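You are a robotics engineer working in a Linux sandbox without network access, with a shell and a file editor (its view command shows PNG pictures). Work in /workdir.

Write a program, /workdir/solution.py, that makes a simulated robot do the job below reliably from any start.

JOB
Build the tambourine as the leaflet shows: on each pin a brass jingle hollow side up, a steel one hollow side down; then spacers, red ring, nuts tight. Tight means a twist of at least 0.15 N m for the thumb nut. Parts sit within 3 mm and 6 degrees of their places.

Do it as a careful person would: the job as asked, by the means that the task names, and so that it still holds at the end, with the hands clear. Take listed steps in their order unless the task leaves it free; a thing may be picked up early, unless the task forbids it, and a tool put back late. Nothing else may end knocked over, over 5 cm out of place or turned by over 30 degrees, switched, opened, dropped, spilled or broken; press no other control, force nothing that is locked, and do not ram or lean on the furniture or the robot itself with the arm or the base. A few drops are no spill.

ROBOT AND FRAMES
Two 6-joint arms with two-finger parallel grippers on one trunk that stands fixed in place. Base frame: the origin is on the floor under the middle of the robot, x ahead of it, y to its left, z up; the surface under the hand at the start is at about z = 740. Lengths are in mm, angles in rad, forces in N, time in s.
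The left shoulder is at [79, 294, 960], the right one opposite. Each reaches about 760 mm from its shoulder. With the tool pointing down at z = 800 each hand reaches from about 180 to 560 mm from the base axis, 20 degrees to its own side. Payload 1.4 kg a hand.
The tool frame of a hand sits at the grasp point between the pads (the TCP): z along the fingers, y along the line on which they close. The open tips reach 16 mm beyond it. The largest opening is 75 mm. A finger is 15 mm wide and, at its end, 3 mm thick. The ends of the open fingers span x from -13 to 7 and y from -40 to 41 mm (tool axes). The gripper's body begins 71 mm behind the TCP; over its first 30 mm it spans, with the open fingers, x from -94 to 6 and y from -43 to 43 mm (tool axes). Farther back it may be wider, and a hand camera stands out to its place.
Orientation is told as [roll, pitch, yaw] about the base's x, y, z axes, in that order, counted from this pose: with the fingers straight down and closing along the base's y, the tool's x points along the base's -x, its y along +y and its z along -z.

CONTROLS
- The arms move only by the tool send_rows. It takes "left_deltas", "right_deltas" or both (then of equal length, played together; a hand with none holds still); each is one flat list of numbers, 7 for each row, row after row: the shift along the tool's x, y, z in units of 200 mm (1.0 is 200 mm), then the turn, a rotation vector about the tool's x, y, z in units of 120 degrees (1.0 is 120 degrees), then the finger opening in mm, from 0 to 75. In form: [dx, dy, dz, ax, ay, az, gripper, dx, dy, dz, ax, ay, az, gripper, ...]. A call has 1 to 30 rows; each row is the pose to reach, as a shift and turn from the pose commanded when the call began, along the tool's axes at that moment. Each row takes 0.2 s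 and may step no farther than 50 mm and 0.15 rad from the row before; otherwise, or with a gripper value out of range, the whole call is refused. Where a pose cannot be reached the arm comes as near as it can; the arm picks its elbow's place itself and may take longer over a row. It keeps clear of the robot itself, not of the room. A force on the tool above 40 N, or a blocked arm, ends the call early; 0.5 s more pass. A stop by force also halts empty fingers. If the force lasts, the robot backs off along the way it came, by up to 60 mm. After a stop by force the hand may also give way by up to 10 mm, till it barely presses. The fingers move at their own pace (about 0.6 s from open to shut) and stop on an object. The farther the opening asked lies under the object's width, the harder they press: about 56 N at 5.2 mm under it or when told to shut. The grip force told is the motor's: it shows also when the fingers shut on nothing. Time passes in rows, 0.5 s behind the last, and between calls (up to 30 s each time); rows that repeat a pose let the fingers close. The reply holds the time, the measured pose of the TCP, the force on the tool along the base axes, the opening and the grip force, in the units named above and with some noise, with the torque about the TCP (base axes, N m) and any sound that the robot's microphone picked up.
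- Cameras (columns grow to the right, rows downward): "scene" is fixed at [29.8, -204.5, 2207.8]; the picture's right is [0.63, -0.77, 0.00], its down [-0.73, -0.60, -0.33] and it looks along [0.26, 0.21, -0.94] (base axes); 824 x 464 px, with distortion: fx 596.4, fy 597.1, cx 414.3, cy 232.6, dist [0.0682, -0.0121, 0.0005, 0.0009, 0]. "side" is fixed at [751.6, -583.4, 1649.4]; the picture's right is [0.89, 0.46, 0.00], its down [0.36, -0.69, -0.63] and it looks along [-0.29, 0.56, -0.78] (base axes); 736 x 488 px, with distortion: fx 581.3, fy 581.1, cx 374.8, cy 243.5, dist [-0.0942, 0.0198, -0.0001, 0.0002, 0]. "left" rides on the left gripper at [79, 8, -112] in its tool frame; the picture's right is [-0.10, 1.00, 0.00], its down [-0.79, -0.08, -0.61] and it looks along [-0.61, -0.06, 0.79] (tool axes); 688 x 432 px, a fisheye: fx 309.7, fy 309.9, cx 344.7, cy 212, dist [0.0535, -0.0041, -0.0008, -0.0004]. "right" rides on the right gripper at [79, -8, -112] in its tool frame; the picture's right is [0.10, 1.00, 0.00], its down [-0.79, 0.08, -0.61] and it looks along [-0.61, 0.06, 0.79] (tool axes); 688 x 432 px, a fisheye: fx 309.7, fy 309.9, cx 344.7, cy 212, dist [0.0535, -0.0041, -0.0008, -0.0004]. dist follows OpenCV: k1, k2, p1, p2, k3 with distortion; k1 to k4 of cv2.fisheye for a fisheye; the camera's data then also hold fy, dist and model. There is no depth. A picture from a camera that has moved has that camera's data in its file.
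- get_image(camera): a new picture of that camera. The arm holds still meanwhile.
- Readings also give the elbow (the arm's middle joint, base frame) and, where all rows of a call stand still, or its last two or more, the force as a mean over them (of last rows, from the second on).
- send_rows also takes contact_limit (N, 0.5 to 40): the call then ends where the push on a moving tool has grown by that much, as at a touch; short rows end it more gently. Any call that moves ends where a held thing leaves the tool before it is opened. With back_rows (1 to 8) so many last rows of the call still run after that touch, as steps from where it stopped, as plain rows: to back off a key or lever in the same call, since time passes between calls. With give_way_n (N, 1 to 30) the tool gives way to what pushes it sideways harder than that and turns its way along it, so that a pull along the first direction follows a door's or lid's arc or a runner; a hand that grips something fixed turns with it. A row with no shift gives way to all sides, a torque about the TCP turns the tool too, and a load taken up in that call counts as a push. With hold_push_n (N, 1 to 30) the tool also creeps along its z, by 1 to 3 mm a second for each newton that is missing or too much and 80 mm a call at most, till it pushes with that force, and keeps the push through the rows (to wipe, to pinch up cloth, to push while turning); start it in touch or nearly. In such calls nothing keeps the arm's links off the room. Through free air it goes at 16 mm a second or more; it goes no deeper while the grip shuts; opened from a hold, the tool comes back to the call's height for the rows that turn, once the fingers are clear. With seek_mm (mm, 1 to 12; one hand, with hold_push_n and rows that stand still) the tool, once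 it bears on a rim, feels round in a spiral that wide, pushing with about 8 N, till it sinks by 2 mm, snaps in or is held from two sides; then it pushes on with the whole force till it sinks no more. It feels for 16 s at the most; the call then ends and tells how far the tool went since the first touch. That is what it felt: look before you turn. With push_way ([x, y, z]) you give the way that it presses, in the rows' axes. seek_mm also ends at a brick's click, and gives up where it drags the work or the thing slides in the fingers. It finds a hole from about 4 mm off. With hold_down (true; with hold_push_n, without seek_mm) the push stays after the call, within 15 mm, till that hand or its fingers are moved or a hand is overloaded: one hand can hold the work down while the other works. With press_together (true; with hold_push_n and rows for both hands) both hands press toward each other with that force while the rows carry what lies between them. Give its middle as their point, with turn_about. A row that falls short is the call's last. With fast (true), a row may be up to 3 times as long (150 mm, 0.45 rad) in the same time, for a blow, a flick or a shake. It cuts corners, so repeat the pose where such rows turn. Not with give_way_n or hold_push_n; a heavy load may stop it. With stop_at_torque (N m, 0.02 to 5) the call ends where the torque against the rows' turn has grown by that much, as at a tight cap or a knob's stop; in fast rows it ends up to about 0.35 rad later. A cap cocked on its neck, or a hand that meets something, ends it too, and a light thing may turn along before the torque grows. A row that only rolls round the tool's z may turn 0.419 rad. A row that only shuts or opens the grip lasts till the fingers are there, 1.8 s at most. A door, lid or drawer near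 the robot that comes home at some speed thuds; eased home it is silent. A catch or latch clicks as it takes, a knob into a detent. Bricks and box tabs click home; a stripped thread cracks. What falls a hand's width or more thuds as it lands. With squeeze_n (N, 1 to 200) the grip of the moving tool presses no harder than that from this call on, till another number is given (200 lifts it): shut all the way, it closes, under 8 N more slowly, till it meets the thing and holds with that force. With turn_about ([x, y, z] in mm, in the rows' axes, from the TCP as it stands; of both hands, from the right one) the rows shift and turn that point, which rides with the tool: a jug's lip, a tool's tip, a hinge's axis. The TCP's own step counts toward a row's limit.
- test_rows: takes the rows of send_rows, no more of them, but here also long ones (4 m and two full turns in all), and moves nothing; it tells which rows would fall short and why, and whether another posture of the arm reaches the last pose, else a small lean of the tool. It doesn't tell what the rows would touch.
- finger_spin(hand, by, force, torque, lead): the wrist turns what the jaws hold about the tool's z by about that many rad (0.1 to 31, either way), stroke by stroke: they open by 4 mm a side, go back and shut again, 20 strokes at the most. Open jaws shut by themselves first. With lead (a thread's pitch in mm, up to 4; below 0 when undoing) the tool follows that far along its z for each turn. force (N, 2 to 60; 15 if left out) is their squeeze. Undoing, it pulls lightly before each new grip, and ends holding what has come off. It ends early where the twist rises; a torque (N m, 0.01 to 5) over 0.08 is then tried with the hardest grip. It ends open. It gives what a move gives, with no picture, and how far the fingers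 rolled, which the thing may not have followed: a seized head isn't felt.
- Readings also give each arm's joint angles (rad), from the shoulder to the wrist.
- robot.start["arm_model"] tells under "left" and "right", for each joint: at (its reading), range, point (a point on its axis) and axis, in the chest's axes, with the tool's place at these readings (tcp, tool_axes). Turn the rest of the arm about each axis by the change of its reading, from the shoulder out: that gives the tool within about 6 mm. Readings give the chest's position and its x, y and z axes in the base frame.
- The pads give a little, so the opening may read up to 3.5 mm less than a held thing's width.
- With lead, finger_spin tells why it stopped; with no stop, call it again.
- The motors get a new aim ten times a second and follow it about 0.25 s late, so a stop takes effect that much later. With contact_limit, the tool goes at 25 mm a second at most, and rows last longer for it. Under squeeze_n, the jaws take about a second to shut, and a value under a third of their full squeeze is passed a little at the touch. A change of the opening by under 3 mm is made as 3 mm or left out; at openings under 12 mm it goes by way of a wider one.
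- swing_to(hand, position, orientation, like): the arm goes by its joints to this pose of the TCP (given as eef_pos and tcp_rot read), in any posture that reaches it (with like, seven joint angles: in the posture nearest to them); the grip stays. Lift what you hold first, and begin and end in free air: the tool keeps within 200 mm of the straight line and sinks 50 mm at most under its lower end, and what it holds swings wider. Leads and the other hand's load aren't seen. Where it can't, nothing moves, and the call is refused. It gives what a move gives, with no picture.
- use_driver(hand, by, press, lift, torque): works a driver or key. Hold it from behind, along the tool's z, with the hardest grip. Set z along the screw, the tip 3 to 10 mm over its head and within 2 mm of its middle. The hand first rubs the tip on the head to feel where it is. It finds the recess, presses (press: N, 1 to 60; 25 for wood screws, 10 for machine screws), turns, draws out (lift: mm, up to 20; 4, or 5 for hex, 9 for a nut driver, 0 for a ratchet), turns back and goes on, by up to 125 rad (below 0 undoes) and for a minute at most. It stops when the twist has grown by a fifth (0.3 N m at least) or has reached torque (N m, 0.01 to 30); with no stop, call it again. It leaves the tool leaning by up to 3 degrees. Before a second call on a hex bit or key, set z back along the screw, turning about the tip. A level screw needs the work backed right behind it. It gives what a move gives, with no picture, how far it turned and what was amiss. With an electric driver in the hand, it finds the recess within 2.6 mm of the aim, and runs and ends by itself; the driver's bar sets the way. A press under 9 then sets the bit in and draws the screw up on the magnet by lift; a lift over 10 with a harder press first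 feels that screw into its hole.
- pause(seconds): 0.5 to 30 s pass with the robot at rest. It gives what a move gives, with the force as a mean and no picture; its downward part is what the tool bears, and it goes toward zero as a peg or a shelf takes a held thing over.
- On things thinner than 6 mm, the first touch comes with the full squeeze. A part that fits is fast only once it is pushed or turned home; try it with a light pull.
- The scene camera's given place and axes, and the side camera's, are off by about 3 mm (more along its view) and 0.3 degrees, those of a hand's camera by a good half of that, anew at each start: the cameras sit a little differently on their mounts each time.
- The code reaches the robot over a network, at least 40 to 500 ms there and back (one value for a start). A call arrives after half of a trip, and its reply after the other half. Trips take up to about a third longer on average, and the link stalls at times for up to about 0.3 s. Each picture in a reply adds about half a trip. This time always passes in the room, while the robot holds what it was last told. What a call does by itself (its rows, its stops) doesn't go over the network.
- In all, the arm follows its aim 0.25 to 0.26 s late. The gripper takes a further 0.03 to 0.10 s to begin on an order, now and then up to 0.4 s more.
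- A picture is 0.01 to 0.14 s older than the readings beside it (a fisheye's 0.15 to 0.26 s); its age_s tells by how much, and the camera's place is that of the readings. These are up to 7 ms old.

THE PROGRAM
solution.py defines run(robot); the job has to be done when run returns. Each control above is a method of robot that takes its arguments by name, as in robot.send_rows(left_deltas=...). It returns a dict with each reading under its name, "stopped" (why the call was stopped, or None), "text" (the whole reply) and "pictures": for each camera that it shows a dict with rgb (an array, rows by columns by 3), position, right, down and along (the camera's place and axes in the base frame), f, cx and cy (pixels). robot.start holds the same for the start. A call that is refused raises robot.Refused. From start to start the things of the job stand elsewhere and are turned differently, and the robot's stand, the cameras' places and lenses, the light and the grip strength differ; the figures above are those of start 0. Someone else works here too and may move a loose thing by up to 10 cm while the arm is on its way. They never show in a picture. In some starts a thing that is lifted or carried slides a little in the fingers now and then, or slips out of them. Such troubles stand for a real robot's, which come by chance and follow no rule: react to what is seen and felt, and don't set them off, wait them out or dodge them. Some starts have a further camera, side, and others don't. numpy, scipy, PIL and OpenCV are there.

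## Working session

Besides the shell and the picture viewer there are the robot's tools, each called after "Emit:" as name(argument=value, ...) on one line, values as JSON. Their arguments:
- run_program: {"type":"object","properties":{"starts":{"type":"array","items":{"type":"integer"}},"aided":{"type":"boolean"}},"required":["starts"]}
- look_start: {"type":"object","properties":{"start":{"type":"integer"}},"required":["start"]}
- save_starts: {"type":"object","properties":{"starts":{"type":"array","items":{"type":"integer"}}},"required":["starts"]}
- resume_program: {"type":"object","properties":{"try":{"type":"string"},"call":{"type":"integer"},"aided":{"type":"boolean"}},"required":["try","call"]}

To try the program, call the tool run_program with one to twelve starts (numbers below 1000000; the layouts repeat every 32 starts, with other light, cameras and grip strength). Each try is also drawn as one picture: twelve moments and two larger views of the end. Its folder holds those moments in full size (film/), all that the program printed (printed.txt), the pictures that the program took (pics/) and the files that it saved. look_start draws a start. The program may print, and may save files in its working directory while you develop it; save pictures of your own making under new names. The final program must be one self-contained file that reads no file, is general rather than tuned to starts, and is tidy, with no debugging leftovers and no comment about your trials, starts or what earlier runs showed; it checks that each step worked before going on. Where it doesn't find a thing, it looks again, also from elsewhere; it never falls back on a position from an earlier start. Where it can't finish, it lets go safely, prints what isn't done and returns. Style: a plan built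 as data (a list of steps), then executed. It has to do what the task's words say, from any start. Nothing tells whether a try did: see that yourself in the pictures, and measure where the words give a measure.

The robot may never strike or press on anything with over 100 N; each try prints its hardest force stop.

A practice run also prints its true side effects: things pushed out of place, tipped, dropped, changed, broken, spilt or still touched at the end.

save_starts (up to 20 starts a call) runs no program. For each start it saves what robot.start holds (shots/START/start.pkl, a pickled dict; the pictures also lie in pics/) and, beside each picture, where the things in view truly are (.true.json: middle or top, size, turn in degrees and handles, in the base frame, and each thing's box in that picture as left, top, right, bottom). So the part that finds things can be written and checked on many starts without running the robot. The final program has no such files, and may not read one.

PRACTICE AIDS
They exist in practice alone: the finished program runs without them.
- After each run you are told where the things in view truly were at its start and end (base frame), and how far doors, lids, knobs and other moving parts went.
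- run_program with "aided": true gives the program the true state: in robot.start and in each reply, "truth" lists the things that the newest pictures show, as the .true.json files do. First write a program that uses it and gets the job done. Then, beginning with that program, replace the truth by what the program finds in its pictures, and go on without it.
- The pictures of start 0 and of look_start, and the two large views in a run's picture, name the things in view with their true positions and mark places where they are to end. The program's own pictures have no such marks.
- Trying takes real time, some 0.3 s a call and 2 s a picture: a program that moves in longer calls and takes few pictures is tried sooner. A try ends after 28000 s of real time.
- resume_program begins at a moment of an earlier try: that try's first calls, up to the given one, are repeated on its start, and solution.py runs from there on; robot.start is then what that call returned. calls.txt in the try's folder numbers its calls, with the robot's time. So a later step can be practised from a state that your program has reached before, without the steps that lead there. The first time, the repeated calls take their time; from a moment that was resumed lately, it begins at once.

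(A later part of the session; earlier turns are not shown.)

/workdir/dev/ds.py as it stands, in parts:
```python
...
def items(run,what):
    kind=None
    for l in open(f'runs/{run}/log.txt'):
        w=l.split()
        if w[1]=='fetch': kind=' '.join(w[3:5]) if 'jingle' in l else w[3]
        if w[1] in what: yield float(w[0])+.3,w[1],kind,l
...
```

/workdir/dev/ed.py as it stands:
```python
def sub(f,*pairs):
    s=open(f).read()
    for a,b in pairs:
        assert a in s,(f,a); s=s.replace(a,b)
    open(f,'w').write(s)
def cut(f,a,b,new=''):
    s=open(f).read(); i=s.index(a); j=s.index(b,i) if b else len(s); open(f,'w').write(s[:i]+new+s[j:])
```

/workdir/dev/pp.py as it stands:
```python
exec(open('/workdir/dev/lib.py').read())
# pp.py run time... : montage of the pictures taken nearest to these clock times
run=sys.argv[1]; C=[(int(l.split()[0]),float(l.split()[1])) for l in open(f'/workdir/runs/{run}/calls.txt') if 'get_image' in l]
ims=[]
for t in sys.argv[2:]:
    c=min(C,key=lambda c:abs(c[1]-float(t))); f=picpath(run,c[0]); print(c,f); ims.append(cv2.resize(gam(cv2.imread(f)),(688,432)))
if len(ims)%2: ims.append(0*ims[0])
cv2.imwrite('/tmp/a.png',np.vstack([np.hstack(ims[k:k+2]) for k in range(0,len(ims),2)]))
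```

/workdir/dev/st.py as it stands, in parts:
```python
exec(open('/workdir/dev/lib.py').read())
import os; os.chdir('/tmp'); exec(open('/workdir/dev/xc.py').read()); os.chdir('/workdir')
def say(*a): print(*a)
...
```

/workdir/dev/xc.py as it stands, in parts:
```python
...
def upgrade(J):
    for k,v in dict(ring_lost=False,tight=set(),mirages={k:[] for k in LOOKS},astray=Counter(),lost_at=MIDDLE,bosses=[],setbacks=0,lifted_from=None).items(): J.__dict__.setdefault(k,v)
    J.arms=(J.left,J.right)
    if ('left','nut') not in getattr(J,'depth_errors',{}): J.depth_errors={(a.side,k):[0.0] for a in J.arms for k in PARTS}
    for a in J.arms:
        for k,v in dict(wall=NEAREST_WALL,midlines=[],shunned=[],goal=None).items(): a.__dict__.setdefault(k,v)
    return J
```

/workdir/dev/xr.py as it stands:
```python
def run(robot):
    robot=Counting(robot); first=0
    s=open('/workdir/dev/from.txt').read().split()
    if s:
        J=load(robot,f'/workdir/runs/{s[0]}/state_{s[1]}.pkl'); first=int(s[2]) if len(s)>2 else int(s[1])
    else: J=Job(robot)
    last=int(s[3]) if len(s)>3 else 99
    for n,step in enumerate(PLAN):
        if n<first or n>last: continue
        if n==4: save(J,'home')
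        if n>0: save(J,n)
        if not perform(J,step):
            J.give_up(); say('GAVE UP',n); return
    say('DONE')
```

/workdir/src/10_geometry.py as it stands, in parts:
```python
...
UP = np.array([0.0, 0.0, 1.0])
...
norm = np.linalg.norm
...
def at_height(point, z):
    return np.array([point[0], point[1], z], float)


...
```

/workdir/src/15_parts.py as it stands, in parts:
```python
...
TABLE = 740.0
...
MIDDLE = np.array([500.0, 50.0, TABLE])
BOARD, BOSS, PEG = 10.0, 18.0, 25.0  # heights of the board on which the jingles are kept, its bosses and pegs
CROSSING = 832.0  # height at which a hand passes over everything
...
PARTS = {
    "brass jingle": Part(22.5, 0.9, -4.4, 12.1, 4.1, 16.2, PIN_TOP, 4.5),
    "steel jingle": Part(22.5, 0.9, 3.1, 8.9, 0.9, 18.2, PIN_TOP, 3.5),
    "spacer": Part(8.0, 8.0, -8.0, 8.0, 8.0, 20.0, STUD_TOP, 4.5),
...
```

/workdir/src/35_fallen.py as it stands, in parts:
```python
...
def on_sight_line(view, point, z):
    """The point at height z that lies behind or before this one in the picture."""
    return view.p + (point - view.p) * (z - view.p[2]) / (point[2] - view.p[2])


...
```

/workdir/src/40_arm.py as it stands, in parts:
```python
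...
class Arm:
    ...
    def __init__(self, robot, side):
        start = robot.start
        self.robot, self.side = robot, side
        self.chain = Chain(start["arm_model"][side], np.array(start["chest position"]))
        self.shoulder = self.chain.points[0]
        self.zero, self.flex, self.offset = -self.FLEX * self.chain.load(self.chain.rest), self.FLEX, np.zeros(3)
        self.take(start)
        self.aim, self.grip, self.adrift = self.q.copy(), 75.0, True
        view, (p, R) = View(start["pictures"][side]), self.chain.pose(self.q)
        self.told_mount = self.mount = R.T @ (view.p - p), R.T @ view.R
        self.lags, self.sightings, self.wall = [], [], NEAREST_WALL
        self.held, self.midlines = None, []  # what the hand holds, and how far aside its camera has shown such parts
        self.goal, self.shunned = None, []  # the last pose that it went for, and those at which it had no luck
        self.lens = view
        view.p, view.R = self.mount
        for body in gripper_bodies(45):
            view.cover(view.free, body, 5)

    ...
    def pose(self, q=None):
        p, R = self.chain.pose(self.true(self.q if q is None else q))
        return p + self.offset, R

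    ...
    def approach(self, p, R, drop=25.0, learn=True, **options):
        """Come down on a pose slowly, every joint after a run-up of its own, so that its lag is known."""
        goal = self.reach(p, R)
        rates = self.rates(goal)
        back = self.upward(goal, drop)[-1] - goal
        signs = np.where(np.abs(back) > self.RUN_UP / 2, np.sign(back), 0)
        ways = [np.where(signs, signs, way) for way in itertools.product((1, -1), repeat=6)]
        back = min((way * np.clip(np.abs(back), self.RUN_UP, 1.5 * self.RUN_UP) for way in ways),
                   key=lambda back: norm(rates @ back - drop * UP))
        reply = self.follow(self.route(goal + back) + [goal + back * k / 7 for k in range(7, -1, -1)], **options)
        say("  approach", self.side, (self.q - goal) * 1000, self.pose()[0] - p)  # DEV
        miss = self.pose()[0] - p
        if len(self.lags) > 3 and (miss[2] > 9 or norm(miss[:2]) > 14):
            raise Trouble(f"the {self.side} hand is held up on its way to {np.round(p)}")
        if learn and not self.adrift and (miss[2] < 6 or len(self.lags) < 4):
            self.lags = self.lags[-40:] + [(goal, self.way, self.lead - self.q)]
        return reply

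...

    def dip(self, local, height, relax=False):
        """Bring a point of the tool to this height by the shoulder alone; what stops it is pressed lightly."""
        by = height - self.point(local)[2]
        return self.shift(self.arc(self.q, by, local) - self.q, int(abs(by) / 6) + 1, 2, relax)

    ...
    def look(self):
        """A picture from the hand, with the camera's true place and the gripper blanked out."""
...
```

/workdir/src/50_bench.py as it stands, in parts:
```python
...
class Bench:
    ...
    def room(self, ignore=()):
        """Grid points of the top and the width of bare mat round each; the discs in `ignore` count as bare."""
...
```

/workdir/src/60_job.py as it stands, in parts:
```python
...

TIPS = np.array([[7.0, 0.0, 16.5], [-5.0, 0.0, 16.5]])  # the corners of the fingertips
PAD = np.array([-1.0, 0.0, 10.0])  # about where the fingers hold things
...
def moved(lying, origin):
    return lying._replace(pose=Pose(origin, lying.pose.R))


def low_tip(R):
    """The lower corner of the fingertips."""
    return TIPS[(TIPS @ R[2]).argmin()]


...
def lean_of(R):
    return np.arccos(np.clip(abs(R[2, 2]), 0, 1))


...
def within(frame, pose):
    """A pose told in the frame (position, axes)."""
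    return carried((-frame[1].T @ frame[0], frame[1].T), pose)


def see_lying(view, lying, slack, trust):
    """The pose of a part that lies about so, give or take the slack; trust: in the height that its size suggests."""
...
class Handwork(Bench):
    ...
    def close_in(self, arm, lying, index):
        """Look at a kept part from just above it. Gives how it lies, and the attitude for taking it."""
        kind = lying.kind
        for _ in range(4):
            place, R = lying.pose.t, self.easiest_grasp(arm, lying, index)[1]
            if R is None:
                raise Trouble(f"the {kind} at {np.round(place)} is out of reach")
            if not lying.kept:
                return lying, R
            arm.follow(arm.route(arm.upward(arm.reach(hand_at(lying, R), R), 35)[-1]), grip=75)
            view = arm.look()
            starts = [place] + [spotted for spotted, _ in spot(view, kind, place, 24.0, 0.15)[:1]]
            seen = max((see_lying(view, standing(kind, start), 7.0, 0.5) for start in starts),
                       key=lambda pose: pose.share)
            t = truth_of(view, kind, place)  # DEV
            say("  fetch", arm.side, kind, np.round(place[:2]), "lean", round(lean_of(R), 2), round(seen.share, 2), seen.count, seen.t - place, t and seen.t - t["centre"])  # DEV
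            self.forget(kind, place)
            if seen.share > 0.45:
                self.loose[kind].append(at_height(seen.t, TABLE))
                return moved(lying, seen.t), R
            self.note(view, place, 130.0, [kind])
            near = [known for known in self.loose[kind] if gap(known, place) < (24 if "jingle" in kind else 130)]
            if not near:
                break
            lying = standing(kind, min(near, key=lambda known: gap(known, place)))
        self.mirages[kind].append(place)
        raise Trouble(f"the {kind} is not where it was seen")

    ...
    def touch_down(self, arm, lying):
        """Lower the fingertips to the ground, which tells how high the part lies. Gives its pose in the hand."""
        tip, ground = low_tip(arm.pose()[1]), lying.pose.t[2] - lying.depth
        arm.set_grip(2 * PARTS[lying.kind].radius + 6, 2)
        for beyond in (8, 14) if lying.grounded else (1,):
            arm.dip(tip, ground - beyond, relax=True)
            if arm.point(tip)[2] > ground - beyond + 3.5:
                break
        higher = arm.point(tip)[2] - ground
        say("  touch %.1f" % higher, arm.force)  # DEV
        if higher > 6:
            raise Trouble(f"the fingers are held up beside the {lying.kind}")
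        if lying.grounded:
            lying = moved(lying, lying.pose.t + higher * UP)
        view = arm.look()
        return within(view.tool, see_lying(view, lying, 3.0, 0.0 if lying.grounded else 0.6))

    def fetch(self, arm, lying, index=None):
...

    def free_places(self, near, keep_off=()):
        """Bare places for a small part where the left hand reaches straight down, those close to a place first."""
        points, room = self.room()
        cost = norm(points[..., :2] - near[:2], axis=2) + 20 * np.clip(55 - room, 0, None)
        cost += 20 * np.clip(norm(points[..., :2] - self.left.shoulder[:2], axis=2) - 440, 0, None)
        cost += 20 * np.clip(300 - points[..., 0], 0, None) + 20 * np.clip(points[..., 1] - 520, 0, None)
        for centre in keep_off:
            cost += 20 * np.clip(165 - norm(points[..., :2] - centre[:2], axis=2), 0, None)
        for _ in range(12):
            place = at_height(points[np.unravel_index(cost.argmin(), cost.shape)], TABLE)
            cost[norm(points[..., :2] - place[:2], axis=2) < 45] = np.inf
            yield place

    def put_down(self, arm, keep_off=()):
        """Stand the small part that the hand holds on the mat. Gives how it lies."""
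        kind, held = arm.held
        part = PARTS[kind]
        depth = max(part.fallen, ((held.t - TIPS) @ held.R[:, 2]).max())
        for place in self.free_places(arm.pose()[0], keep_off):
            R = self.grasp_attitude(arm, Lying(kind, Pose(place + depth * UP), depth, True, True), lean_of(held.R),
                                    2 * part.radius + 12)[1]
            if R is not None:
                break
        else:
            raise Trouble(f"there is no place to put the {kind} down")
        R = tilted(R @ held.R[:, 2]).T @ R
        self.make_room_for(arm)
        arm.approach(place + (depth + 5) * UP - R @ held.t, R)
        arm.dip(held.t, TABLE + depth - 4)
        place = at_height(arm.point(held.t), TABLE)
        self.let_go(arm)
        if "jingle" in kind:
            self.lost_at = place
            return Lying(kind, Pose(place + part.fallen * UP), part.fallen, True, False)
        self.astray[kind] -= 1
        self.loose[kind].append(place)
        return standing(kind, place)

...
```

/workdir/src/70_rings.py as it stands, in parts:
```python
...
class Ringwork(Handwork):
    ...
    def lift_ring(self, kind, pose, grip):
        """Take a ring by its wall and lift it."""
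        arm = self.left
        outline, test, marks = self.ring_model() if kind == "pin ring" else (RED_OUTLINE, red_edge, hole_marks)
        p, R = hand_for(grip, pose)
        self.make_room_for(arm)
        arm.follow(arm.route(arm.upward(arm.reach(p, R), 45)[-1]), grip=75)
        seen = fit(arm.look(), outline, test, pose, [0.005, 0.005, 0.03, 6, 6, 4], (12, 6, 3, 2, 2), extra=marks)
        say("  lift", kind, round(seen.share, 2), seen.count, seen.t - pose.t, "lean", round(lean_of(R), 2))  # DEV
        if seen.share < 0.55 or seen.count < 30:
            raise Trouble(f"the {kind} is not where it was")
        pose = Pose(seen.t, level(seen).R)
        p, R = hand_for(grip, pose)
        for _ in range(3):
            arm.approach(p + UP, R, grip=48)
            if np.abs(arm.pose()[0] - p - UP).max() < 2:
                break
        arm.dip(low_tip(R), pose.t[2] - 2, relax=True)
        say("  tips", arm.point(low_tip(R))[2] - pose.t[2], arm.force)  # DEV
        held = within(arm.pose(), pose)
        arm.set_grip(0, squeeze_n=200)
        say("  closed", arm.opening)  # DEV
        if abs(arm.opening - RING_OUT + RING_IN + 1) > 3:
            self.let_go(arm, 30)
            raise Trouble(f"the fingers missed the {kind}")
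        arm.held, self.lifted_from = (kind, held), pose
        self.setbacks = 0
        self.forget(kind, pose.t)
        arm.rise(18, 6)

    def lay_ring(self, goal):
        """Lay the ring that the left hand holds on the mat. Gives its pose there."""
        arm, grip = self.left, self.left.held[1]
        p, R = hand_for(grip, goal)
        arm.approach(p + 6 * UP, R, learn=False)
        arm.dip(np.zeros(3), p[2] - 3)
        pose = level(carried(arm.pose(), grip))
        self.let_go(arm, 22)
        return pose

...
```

```bash
cd /workdir && awk '/CASE/{f=1} f' runs/038_start1/log.txt | grep -E "CASE|TROUBLE|touch|lying|closed|contact|fallen|inspected|around|PUT|TRUTH" | cut -c1-210 | head -120
```

```text
243 CASE brass jingle 1 
250    lying 0.81 95 [ 6.3  0.9 -2. ]
250    lying 0.81 95 [ 3.1  0.3 -2. ]
254    lying 0.65 77 [-1.2 -1.2  0.1]
254   around [0.3 1.6 0. ]
257   touch -2.9 [-2.2  0.7  4.1]
257    lying 0.7 57 [-0.9  0.2  2.7]
259   closed 44.9 [-5.2 -1.4  8.1]
267     TRUTH brass jingle [-0.5 -0.1  0.6] 56
271    contact [-0.3 -0.3 -9.5] 0.9 61 [-0.1 -0.   0.1] depth 0.0
277 CASE brass jingle 2 put
283    lying 0.83 98 [ 3.3 -0.9 -1.5]
283    lying 0.83 98 [ 3.1  0.4 -1.5]
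287    lying 0.81 95 [ 0.6 -0.2 -1.4]
287   around [0.8 0.8 0. ]
290   touch -3.0 [-1.2  0.   2.9]
290    lying 0.8 67 [ 2.3  0.6 -0.2]
292   closed 44.9 [-3.9  0.4  7.1]
293 TROUBLE there is no place to put the brass jingle down
302     TRUTH brass jingle [-1.7 -0.8  1.9] 52
305    contact [-1.4 -0.5 -7.4] 0.77 53 [-0.   0.3 -0.1] depth 0.0
311 CASE brass jingle 4 drop
316    lying 1.0 118 [ 3.3  2.  -1.6]
316    lying 1.0 118 [ 2.   0.1 -1.6]
320    lying 0.99 117 [ 1.3 -0.3 -1.8]
320   around [-0.9  0.9  0. ]
324   touch -3.0 [-1.9  0.4  2. ]
324    lying 0.98 78 [1.1 0.2 0.5]
326   closed 43.5 [-5.4 -0.9  4.3]
331 TROUBLE the right hand stopped: the held thing left the tool
361   fallen [([290.0, 64.0], 0.71)]
379   inspected (np.float64(0.95), array([290.3,  67.9, 746.6]), array([ 4.2, -0.8, 99.9])) {'name': 'brass jingle', 'centre': [290.0, 66.0, 743.0], 'size': [46.0, 44.0, 6.0], 'yaw': -134.0, 'tilt': 0, 'foot_to
398    lying 0.83 98 [-0.1  1.   2. ]
398   around [ 1.  -2.6  0. ]
403 TROUBLE the right hand is held up on its way to [292.  71. 761.]
435   fallen [([290.0, 64.0], 0.71)]
453   inspected (np.float64(0.96), array([290.4,  67.7, 745.9]), array([  1.2,  -0.6, 100. ])) {'name': 'brass jingle', 'centre': [290.0, 66.0, 743.0], 'size': [46.0, 44.0, 6.0], 'yaw': -134.0, 'tilt': 0, 'foot
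462    lying 0.92 108 [-0.3 -0.6  1.4]
462   around [-0.2  0.7  0. ]
465   touch -0.3 [0.  1.3 3.5]
465    lying 0.84 74 [-0.3  0.   0.5]
467   closed 43.5 [-1.8 -0.7 12.4]
474     TRUTH brass jingle [1.  0.9 0.7] 34
480    contact [-0.6  2.1 -7.9] 0.77 53 [ 0.4 -0.5  0. ] depth 0.0
486 CASE steel jingle 1 
496    lying 1.0 120 [-1.2 -1.6 -2.5]
496    lying 1.0 120 [ 6.2  0.3 -2.4]
499    lying 0.95 114 [ 1.1  3.  -1.9]
499   around [ 0.7 -3.2  0. ]
504    lying 0.94 113 [ 1.7 -0.5 -1.3]
504   around [-1.1  0.7  0. ]
507   touch -3.6 [-0.3 -0.3  1.4]
507    lying 0.94 85 [ 3.  -0.   1.1]
509   closed 45.2 [-7.9 -0.  12.4]
517     TRUTH steel jingle [-0.7 -0.  -1.4] 58
520     TRUTH steel jingle [-1.   0.1 -1.7] 59
525    contact [-0.4  0.1 -7.1] 0.88 66 [-0.1 -0.3 -0.1] depth 0.0
530 CASE steel jingle 2 put
537    lying 1.0 120 [-0.7  2.7 -2.5]
537    lying 1.0 120 [ 5.1  1.4 -2.5]
541    lying 0.98 118 [ 1.3 -3.1 -2. ]
541   around [0.5 2.8 0. ]
545    lying 0.98 117 [ 1.6  0.3 -1.3]
545   around [-0.7  0.1  0. ]
548   touch -4.0 [-2.3  1.   1.2]
548    lying 0.92 82 [1.9 0.7 1.6]
550   closed 45.2 [-7.2  0.2 11.5]
551 TROUBLE there is no place to put the steel jingle down
562     TRUTH steel jingle [ 0.8  1.4 -2.6] 55
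570    contact [-1.   0.4 -1.7] 0.85 62 [-0.2 -0.   0.3] depth 0.0
572     TRUTH steel jingle [ 1.4  0.1 -1.6] 54
579    contact [ 0.5  0.9 -6.5] 0.85 62 [-0.1 -0.1  0.1] depth -1.5
584 CASE steel jingle 4 drop
593    lying 1.0 120 [-0.6  2.6 -2.8]
593    lying 1.0 120 [ 5.1  0.7 -2.8]
597    lying 0.94 113 [ 1.3 -1.  -1.9]
597   around [-0.1  1.8  0. ]
600   touch -3.9 [-1.1 -0.2  1.3]
600    lying 0.91 82 [2.6 1.5 1. ]
602   closed 43.9 [-6.3 -1.4 11.2]
606 TROUBLE the right hand stopped: the held thing left the tool
635   fallen [([518.0, -100.0], 0.86), ([736.0, -76.0], 0.36), ([764.0, 314.0], 0.32), ([376.0, 212.0], 0.32)]
655   inspected (np.float64(1.0), array([517. , -97.7, 741.9]), array([ 2. ,  2.8, 99.9])) {'name': 'steel jingle', 'centre': [518.0, -98.0, 743.0], 'size': [46.0, 44.0, 6.0], 'yaw': -68.0, 'tilt': 0, 'foot_top
667    lying 1.0 120 [ 1.6 -0.1 -0.3]
667   around [-1.1  0.1  0. ]
670   touch -2.4 [-0.2  0.1  2.5]
670    lying 0.99 91 [-1.1 -0.3  1.5]
672   closed 45.2 [-1.3 -0.8 15.6]
679     TRUTH steel jingle [-2.4  0.  -0.7] 35
685    contact [-2.1  1.5 -9. ] 0.64 50 [ 0.1 -0.2  0.3] depth -0.5
690 CASE spacer 0 put
702    lying 0.97 77 [1.1 2.9 0.2]
702    lying 0.97 77 [-0.3  0.   0.2]
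706    lying 0.97 77 [-0.1 -0.8 -0.1]
706   around [-0.7  1.1  0. ]
709   touch -1.8 [-0.1 -0.8  4.9]
709    lying 0.96 43 [ 0.4 -0.6  0.6]
711   closed 14.6 [-4.3 -1.   8.3]
722 PUT [291.5 331.  748. ]
725    lying 0.99 78 [-0.4 -0.  -0.4]
725    lying 0.99 78 [-0.1 -0.  -0.4]
728    lying 1.0 79 [ 0.5  0.  -0.9]
728   around [-0.6 -1.   0. ]
732   touch -1.6 [ 0.9 -1.4  6.6]
732    lying 1.0 39 [ 0.6 -0.1  0.8]
734   closed 14.6 [-4.5  0.7  8.2]
744     TRUTH spacer [1.8 1.1 0.8] 35
748    contact [-0.5 -0.7 -7.5] 0.95 18 [ 0.1 -0.1  0.1] depth 0.0
```

```bash
cd /workdir && cat > dev/t1.py <<'E'
import re,sys,glob,numpy as np
from collections import defaultdict
def nums(s): return [float(x) for x in re.findall(r'-?\d+\.?\d*',s)]
T=defaultdict(list); P=defaultdict(list)
for f in sorted(sum((glob.glob(f'/workdir/runs/{p}*/log.txt') for p in sys.argv[1:]),[])):
    L=open(f).read().split('\n'); kind=None; lean=0; n=0
    for i,l in enumerate(L):
        m=re.search(r'fetch (\w+) (.*) \[.*lean ([\d.]+)',l)
        if m and ' lean ' in l: kind=re.search(r'fetch \w+ ([a-z ]+) \[',l).group(1); lean=float(re.search(r'lean ([\d.]+)',l).group(1))
        if 'inspected' in l: lean=-1
        if ' touch ' in l and 'lying' in L[i+1]:
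            a=nums(l); b=nums(L[i+1]); T[kind,lean<0].append((lean,a[1],a[4],b[1],b[-1]))
        if 'STEP' in l: n=0
        if ' contact ' in l: n+=1
        if n and (' seated ' in l or ' stroke ' in l): P[kind].append(n); n=0
np.set_printoptions(precision=2,suppress=True)
for k,v in T.items(): v=np.array(v); print(k,len(v),'lean,touch,fz,share,dz mean',v.mean(0),'sd',v.std(0))
for k,v in P.items(): print(k,np.bincount(v)[1:])
E
python dev/t1.py 038; grep -m1 -A0 "ADRIFT" runs/038_start7/log.txt | cut -c180-420; sed -n 20,24p runs/038_start2/calls.txt;  awk '/CASE brass jingle 4/{f=1} /CASE steel jingle 1/{f=0} f' runs/038_start2/log.txt | grep -E "CASE|TROUBLE|touch|lying|closed|contact|fallen|inspected|around|PUT|TRUTH|held" | cut -c1-250;  python dev/pp.py 038_start2 51 59
```

```text
('brass jingle', False) 9 lean,touch,fz,share,dz mean [ 0.15 -3.18  3.    0.9   2.  ] sd [0.17 0.72 1.41 0.1  1.38]
('steel jingle', False) 9 lean,touch,fz,share,dz mean [ 0.29 -4.97  2.43  0.94  2.69] sd [0.13 0.86 0.94 0.03 1.1 ]
('spacer', False) 9 lean,touch,fz,share,dz mean [ 0.   -1.    5.11  0.97  0.31] sd [0.   0.86 3.38 0.04 0.9 ]
('nut', False) 1 lean,touch,fz,share,dz mean [ 0.    0.9   3.6   0.82 -0.8 ] sd [0. 0. 0. 0. 0.]
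('brass jingle', True) 3 lean,touch,fz,share,dz mean [-1.   -0.2   5.07  0.91  1.03] sd [0.   0.78 3.56 0.05 0.38]
('steel jingle', True) 3 lean,touch,fz,share,dz mean [-1.   -0.33  2.67  0.84  1.8 ] sd [0.   2.85 1.76 0.17 1.61]
brass jingle [5 2 1]
steel jingle [4 3 0 1]
spacer [3]
llow a turn about the tool's z of: [1.222, 0.0]\nchest position: [-0.1, 0.1, 960.0]\nchest axes: [[1.0, 0.0, 0.0], [0.0, 1.0, 0.0], [0.0, 0.0, 1.0]]"
20 50.7 s send_rows
21 50.8 s get_image
22 52.0 s send_rows
23 53.2 s send_rows
24 54.6 s send_rows
384 CASE brass jingle 4 drop
395    lying 0.97 115 [-4.3 -2.5  1.6]
395    lying 0.97 115 [-0.9 -0.8  1.6]
399    lying 0.99 116 [-0.8  1.8 -0. ]
399   around [ 1.6 -1.5  0. ]
402   touch -4.5 [-1.6 -1.6  2.2]
402    lying 0.93 77 [-0.2 -0.3  3.5]
404   closed 44.8 [-6.2  2.4  4.2]
408 ADRIFT right the held thing left the tool "_joint angles: [1.061, 0.89, 0.0, 1.152, 1.028, 1.557, 0.485]\nright_elbow: [170.0, -103.1, 1126.0]\nright joints allow a turn about the tool's z of: [1.571, -2.618]\nchest position: [-0.1, -0.0, 959.9]\
408 TROUBLE the right hand stopped: the held thing left the tool
439   fallen [([238.0, 126.0], 0.75)]
457   inspected (np.float64(0.95), array([233.4, 119.9, 750.7]), array([-30.2,  10.3,  94.8])) {'name': 'brass jingle', 'centre': [234.0, 123.0, 746.0], 'size': [46.0, 44.0, 6.0], 'yaw': -111.0, 'tilt': 18, 'foot_top_z': [737.0, 756.0]}
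480    lying 0.0 0 [0. 0. 0.]
480 TROUBLE the brass jingle does not show between the fingers
514   fallen [([246.0, 198.0], 0.93)]
531   inspected (np.float64(0.96), array([241.4, 191. , 743.2]), array([-2. ,  3.4, 99.9])) {'name': 'brass jingle', 'centre': [241.0, 194.0, 743.0], 'size': [46.0, 44.0, 6.0], 'yaw': -77.0, 'tilt': 0, 'foot_top_z': [740.0, 745.0]}
539    lying 0.92 108 [-0.2 -0.5  0.4]
539   around [-0.3  0.8  0.1]
542   touch -1.1 [-0.4 -1.1 10. ]
542    lying 0.96 82 [-0.6  0.5  1.3]
544   closed 45.0 [-2.3 -0.1 12.2]
552     held 1.35 69 [-2.3 -0.5 12.3] [-6.1 -4.1]
552     TRUTH brass jingle [0.2 0.9 2.2] 35
556    contact [-0.6 -0.2 -0.2] 0.84 61 [-0.   0.1 -0. ] depth -1.5
558     held 1.4 73 [-2.2 -0.5 12.3] [-3.1 -4.9]
558     TRUTH brass jingle [0.9 1.1 1.6] 34
562    contact [-0.9  0.  -0.3] 0.84 61 [ 0.1  0.1 -0.1] depth -1.7
564     held 1.36 69 [-2.2 -0.5 12.3] [-2.  -4.7]
564     TRUTH brass jingle [0.5 0.5 1.9] 34
568    contact [-3.6  2.3 -8.1] 0.88 63 [ 0.  -0.2  0.2] depth -2.0
(21, 50.8) /workdir/runs/038_start2/pics/027_left.png
(28, 58.9) /workdir/runs/038_start2/pics/036_side.png
```

View /tmp/a.png

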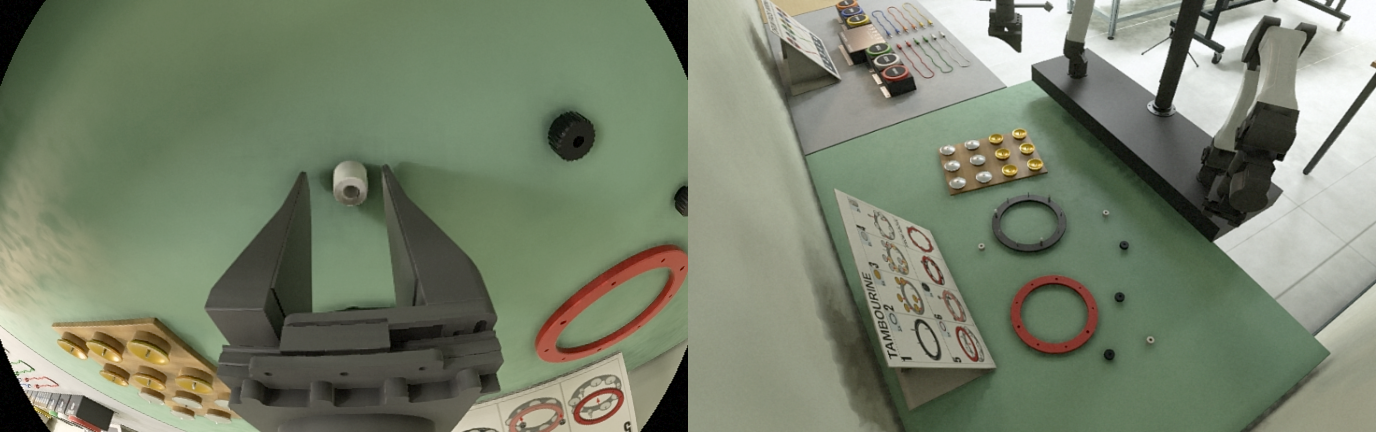

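```bash
cd /workdir && cat > dev/t2.py <<'E'
import re,sys,glob,numpy as np
def nums(s): return [float(x) for x in re.findall(r'-?\d+\.?\d*',s)]
for f in sorted(sum((glob.glob(f'/workdir/runs/{p}*/log.txt') for p in sys.argv[1:]),[])):
    L=open(f).read().split('\n'); out=''; tr=None
    for i,l in enumerate(L):
        if ' fetch ' in l: lean=re.search(r'lean ([\d.]+)',l).group(1); side=l.split()[2][0]
        if 'inspected' in l: lean='mat'
        if ' touch ' in l and 'lying' in L[i+1]:
            if out: print(out)
            out=f"{f.split('/')[3][4:]} {l.split()[0]} {side} {lean} touch {nums(l)[1]} dz {nums(L[i+1])[-1]} |"; first=True
        if 'TRUTH' in l and 'red' not in l: tr=nums(l)[1:]; k=l.split()[2]; tr[2]+={'brass':-1.5,'steel':1.8}.get(k,0)
        if ' contact ' in l:
            c=nums(l)[1:4]
            if first: out+=f' {k} '; first=False
            out+=(f' T({tr[0]:.1f},{tr[1]:.1f},{tr[2]:.1f})' if tr else '')+f' c({c[0]},{c[1]},{c[2]})'; tr=None
    print(out)
E
python dev/t2.py 038 | cut -c1-220
```

```text
start0 178 l 0.0 touch -1.9 dz 0.6 | brass  T(0.4,-1.2,-0.1) c(-0.7,-1.1,-6.4)
start0 219 r 0.3 touch -3.3 dz 2.5 | brass  T(2.3,-0.2,-2.7) c(-1.8,0.9,-4.2) T(2.4,0.0,-2.6) c(-0.1,0.6,-7.8)
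start0 266 r 0.0 touch -3.6 dz 2.7 |
start0 395 r 0.36 touch -5.2 dz 3.1 | steel  T(2.6,-0.1,-2.4) c(-1.0,-0.6,-3.2) T(2.8,-0.7,-1.1) c(-0.9,-0.7,-6.9)
start0 436 r 0.24 touch -5.7 dz 3.4 | steel  T(2.2,-0.8,-1.3) c(-0.1,-0.4,-6.5)
start0 477 r 0.0 touch -5.8 dz 3.5 |
start0 520 l 0.0 touch 0.4 dz -0.9 |
start0 542 l 0.0 touch 0.4 dz -0.8 | spacer  T(-1.0,-1.2,2.3) c(-1.2,-1.4,-5.7)
start1 52 l 0.0 touch -0.6 dz 1.1 |
start1 77 l 0.0 touch -0.8 dz -0.9 |
start1 102 l 0.0 touch 0.9 dz -0.8 |
start1 257 r 0.36 touch -2.9 dz 2.7 | brass  T(-0.5,-0.1,-0.9) c(-0.3,-0.3,-9.5)
start1 290 r 0.3 touch -3.0 dz -0.2 | brass  T(-1.7,-0.8,0.4) c(-1.4,-0.5,-7.4)
start1 324 r 0.0 touch -3.0 dz 0.5 |
start1 465 r mat touch -0.3 dz 0.5 | brass  T(1.0,0.9,-0.8) c(-0.6,2.1,-7.9)
start1 507 r 0.36 touch -3.6 dz 1.1 | steel  T(-1.0,0.1,0.1) c(-0.4,0.1,-7.1)
start1 548 r 0.3 touch -4.0 dz 1.6 | steel  T(0.8,1.4,-0.8) c(-1.0,0.4,-1.7) T(1.4,0.1,0.2) c(0.5,0.9,-6.5)
start1 600 r 0.3 touch -3.9 dz 1.0 |
start1 670 r mat touch -2.4 dz 1.5 | steel  T(-2.4,0.0,1.1) c(-2.1,1.5,-9.0)
start1 709 l 0.0 touch -1.8 dz 0.6 |
start1 732 l 0.0 touch -1.6 dz 0.8 | spacer  T(1.8,1.1,0.8) c(-0.5,-0.7,-7.5)
start2 78 l 0.0 touch -2.0 dz 1.7 |
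start2 236 l 0.0 touch -2.5 dz 1.6 | brass  T(1.9,-0.4,-1.4) c(-0.5,-2.0,-3.4) T(2.4,-0.1,-1.8) c(-0.9,-1.7,-7.5)
start2 284 r 0.42 touch -3.9 dz 4.1 |
start2 366 r mat touch 0.8 dz 1.3 | brass  T(0.1,0.8,-0.6) c(0.5,-1.6,-7.0)
start2 402 r 0.0 touch -4.5 dz 3.5 |
start2 542 r mat touch -1.1 dz 1.3 | brass  T(0.2,0.9,0.7) c(-0.6,-0.2,-0.2) T(0.9,1.1,0.1) c(-0.9,0.0,-0.3) T(0.5,0.5,0.4) c(-3.6,2.3,-8.1)
start2 597 r 0.48 touch -5.1 dz 2.7 | steel  T(7.6,-0.1,-3.1) c(-0.4,1.2,-2.8) T(7.0,0.3,-2.5) c(-0.3,1.4,-2.5) T(7.0,0.9,-2.2) c(-2.3,0.5,-1.8) T(6.5,0.8,-2.9) c(1.1,1.0,-6.6)
start2 664 r 0.42 touch -5.3 dz 3.7 |
start2 747 r mat touch 3.7 dz -0.0 | steel  T(1.0,1.5,0.1) c(0.3,-1.3,-7.8) T(1.2,0.7,0.4) c(-0.0,-1.8,-8.4)
start2 806 r 0.18 touch -6.1 dz 4.1 |
start2 883 r mat touch -2.3 dz 3.9 | steel  T(1.5,-1.3,-0.9) c(-2.9,1.4,-9.0)
start2 928 l 0.0 touch -1.3 dz 0.7 |
start2 951 l 0.0 touch -1.7 dz 0.5 | spacer  T(1.0,0.1,0.5) c(-0.2,-1.4,-7.7)
```

```bash
cd /workdir && cat > /tmp/e2.py <<'E'
exec(open('/workdir/dev/ed.py').read())
sub('src/40_arm.py',('if len(self.lags) > 3 and (miss[2] > 9','if len(self.lags) > 3 and not self.adrift and (miss[2] > 9'),
('''    def dip(self, local, height, relax=False):''','''    def dip(self, local, height, relax=False, step=6.0):'''),
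('int(abs(by) / 6) + 1, 2, relax)','int(abs(by) / step) + 1, 2, relax)'),
('''        self.goal, self.shunned''','''        self.rises = []  # how much higher its camera has shown parts than the fingertips' touch suggested
        self.goal, self.shunned'''))
sub('src/15_parts.py',('10.0, 18.0, 25.0','9.0, 18.0, 25.0'),('-4.4, 12.1,','-4.4, 13.1,'),('3.1, 8.9,','3.1, 9.9,'))
f='src/60_job.py'
sub(f,('[[7.0, 0.0, 16.5], [-5.0, 0.0, 16.5]]','[[7.0, 0.0, 16.0], [-5.0, 0.0, 16.0]]'),
('arm.dip(tip, ground - beyond, relax=True)','arm.dip(tip, ground - beyond, relax=True, step=2.5)'),
('arm.dip(held.t, TABLE + depth - 4)','arm.dip(held.t, TABLE + depth - 4, step=2.5)'),
('''        if lying.grounded:
            lying = moved(lying, lying.pose.t + higher * UP)
        view = arm.look()
        return within(view.tool, see_lying(view, lying, 3.0, 0.0 if lying.grounded else 0.6))
''','''        view = arm.look()
        if not lying.grounded:
            return within(view.tool, see_lying(view, lying, 3.0, 0.6))
        felt = moved(lying, lying.pose.t + higher * UP)
        seen = see_lying(view, felt, 3.0, 1.0)
        arm.rises += [seen.t[2] - felt.pose.t[2]] * bool(seen.share > 0.75)
        seen.t = on_sight_line(view, seen.t, felt.pose.t[2] + 0.8 * sum(arm.rises) / (len(arm.rises) + 0.5))
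        return within(view.tool, seen)
'''))
cut(f,'    def free_places(','        for _ in range(12):','''    def free_places(self, arm, keep_off):
        """Bare places where the hand may put down its part so that it is easy to take again, the best first."""
        (kind, held), (points, room) = arm.held, self.room()
        taker = arm if "jingle" in kind else self.left

        def beyond(centre, reach):
            return norm(points[..., :2] - centre[:2], axis=2) - reach

        faults = [55 - room, 300 - points[..., 0], np.abs(points[..., 1]) - 520, beyond(taker.shoulder, 440) / 4,
                  beyond(arm.shoulder, 440 + 240 * lean_of(held.R))] + [-beyond(centre, 165) for centre in keep_off]
        cost = beyond(arm.pose()[0], 0) + 20 * np.clip(faults, 0, None).sum(0)
''')
sub(f,('for _ in range(12):\n            place = at_height(points','for _ in range(25):\n            place = at_height(points'),
('self.free_places(arm.pose()[0], keep_off)','self.free_places(arm, keep_off)'))
sub('src/70_rings.py',('arm.dip(low_tip(R), pose.t[2] - 2, relax=True)','arm.dip(low_tip(R), pose.t[2] - 2, relax=True, step=2.5)'),
('arm.dip(np.zeros(3), p[2] - 3)','arm.dip(np.zeros(3), p[2] - 3, step=2.5)'))
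sub('dev/xc.py',('midlines=[],','midlines=[],rises=[],'))
E
python /tmp/e2.py; : > dev/from.txt; ./build.sh dev/xc.py dev/xr.py
```

```text
(no output)
```

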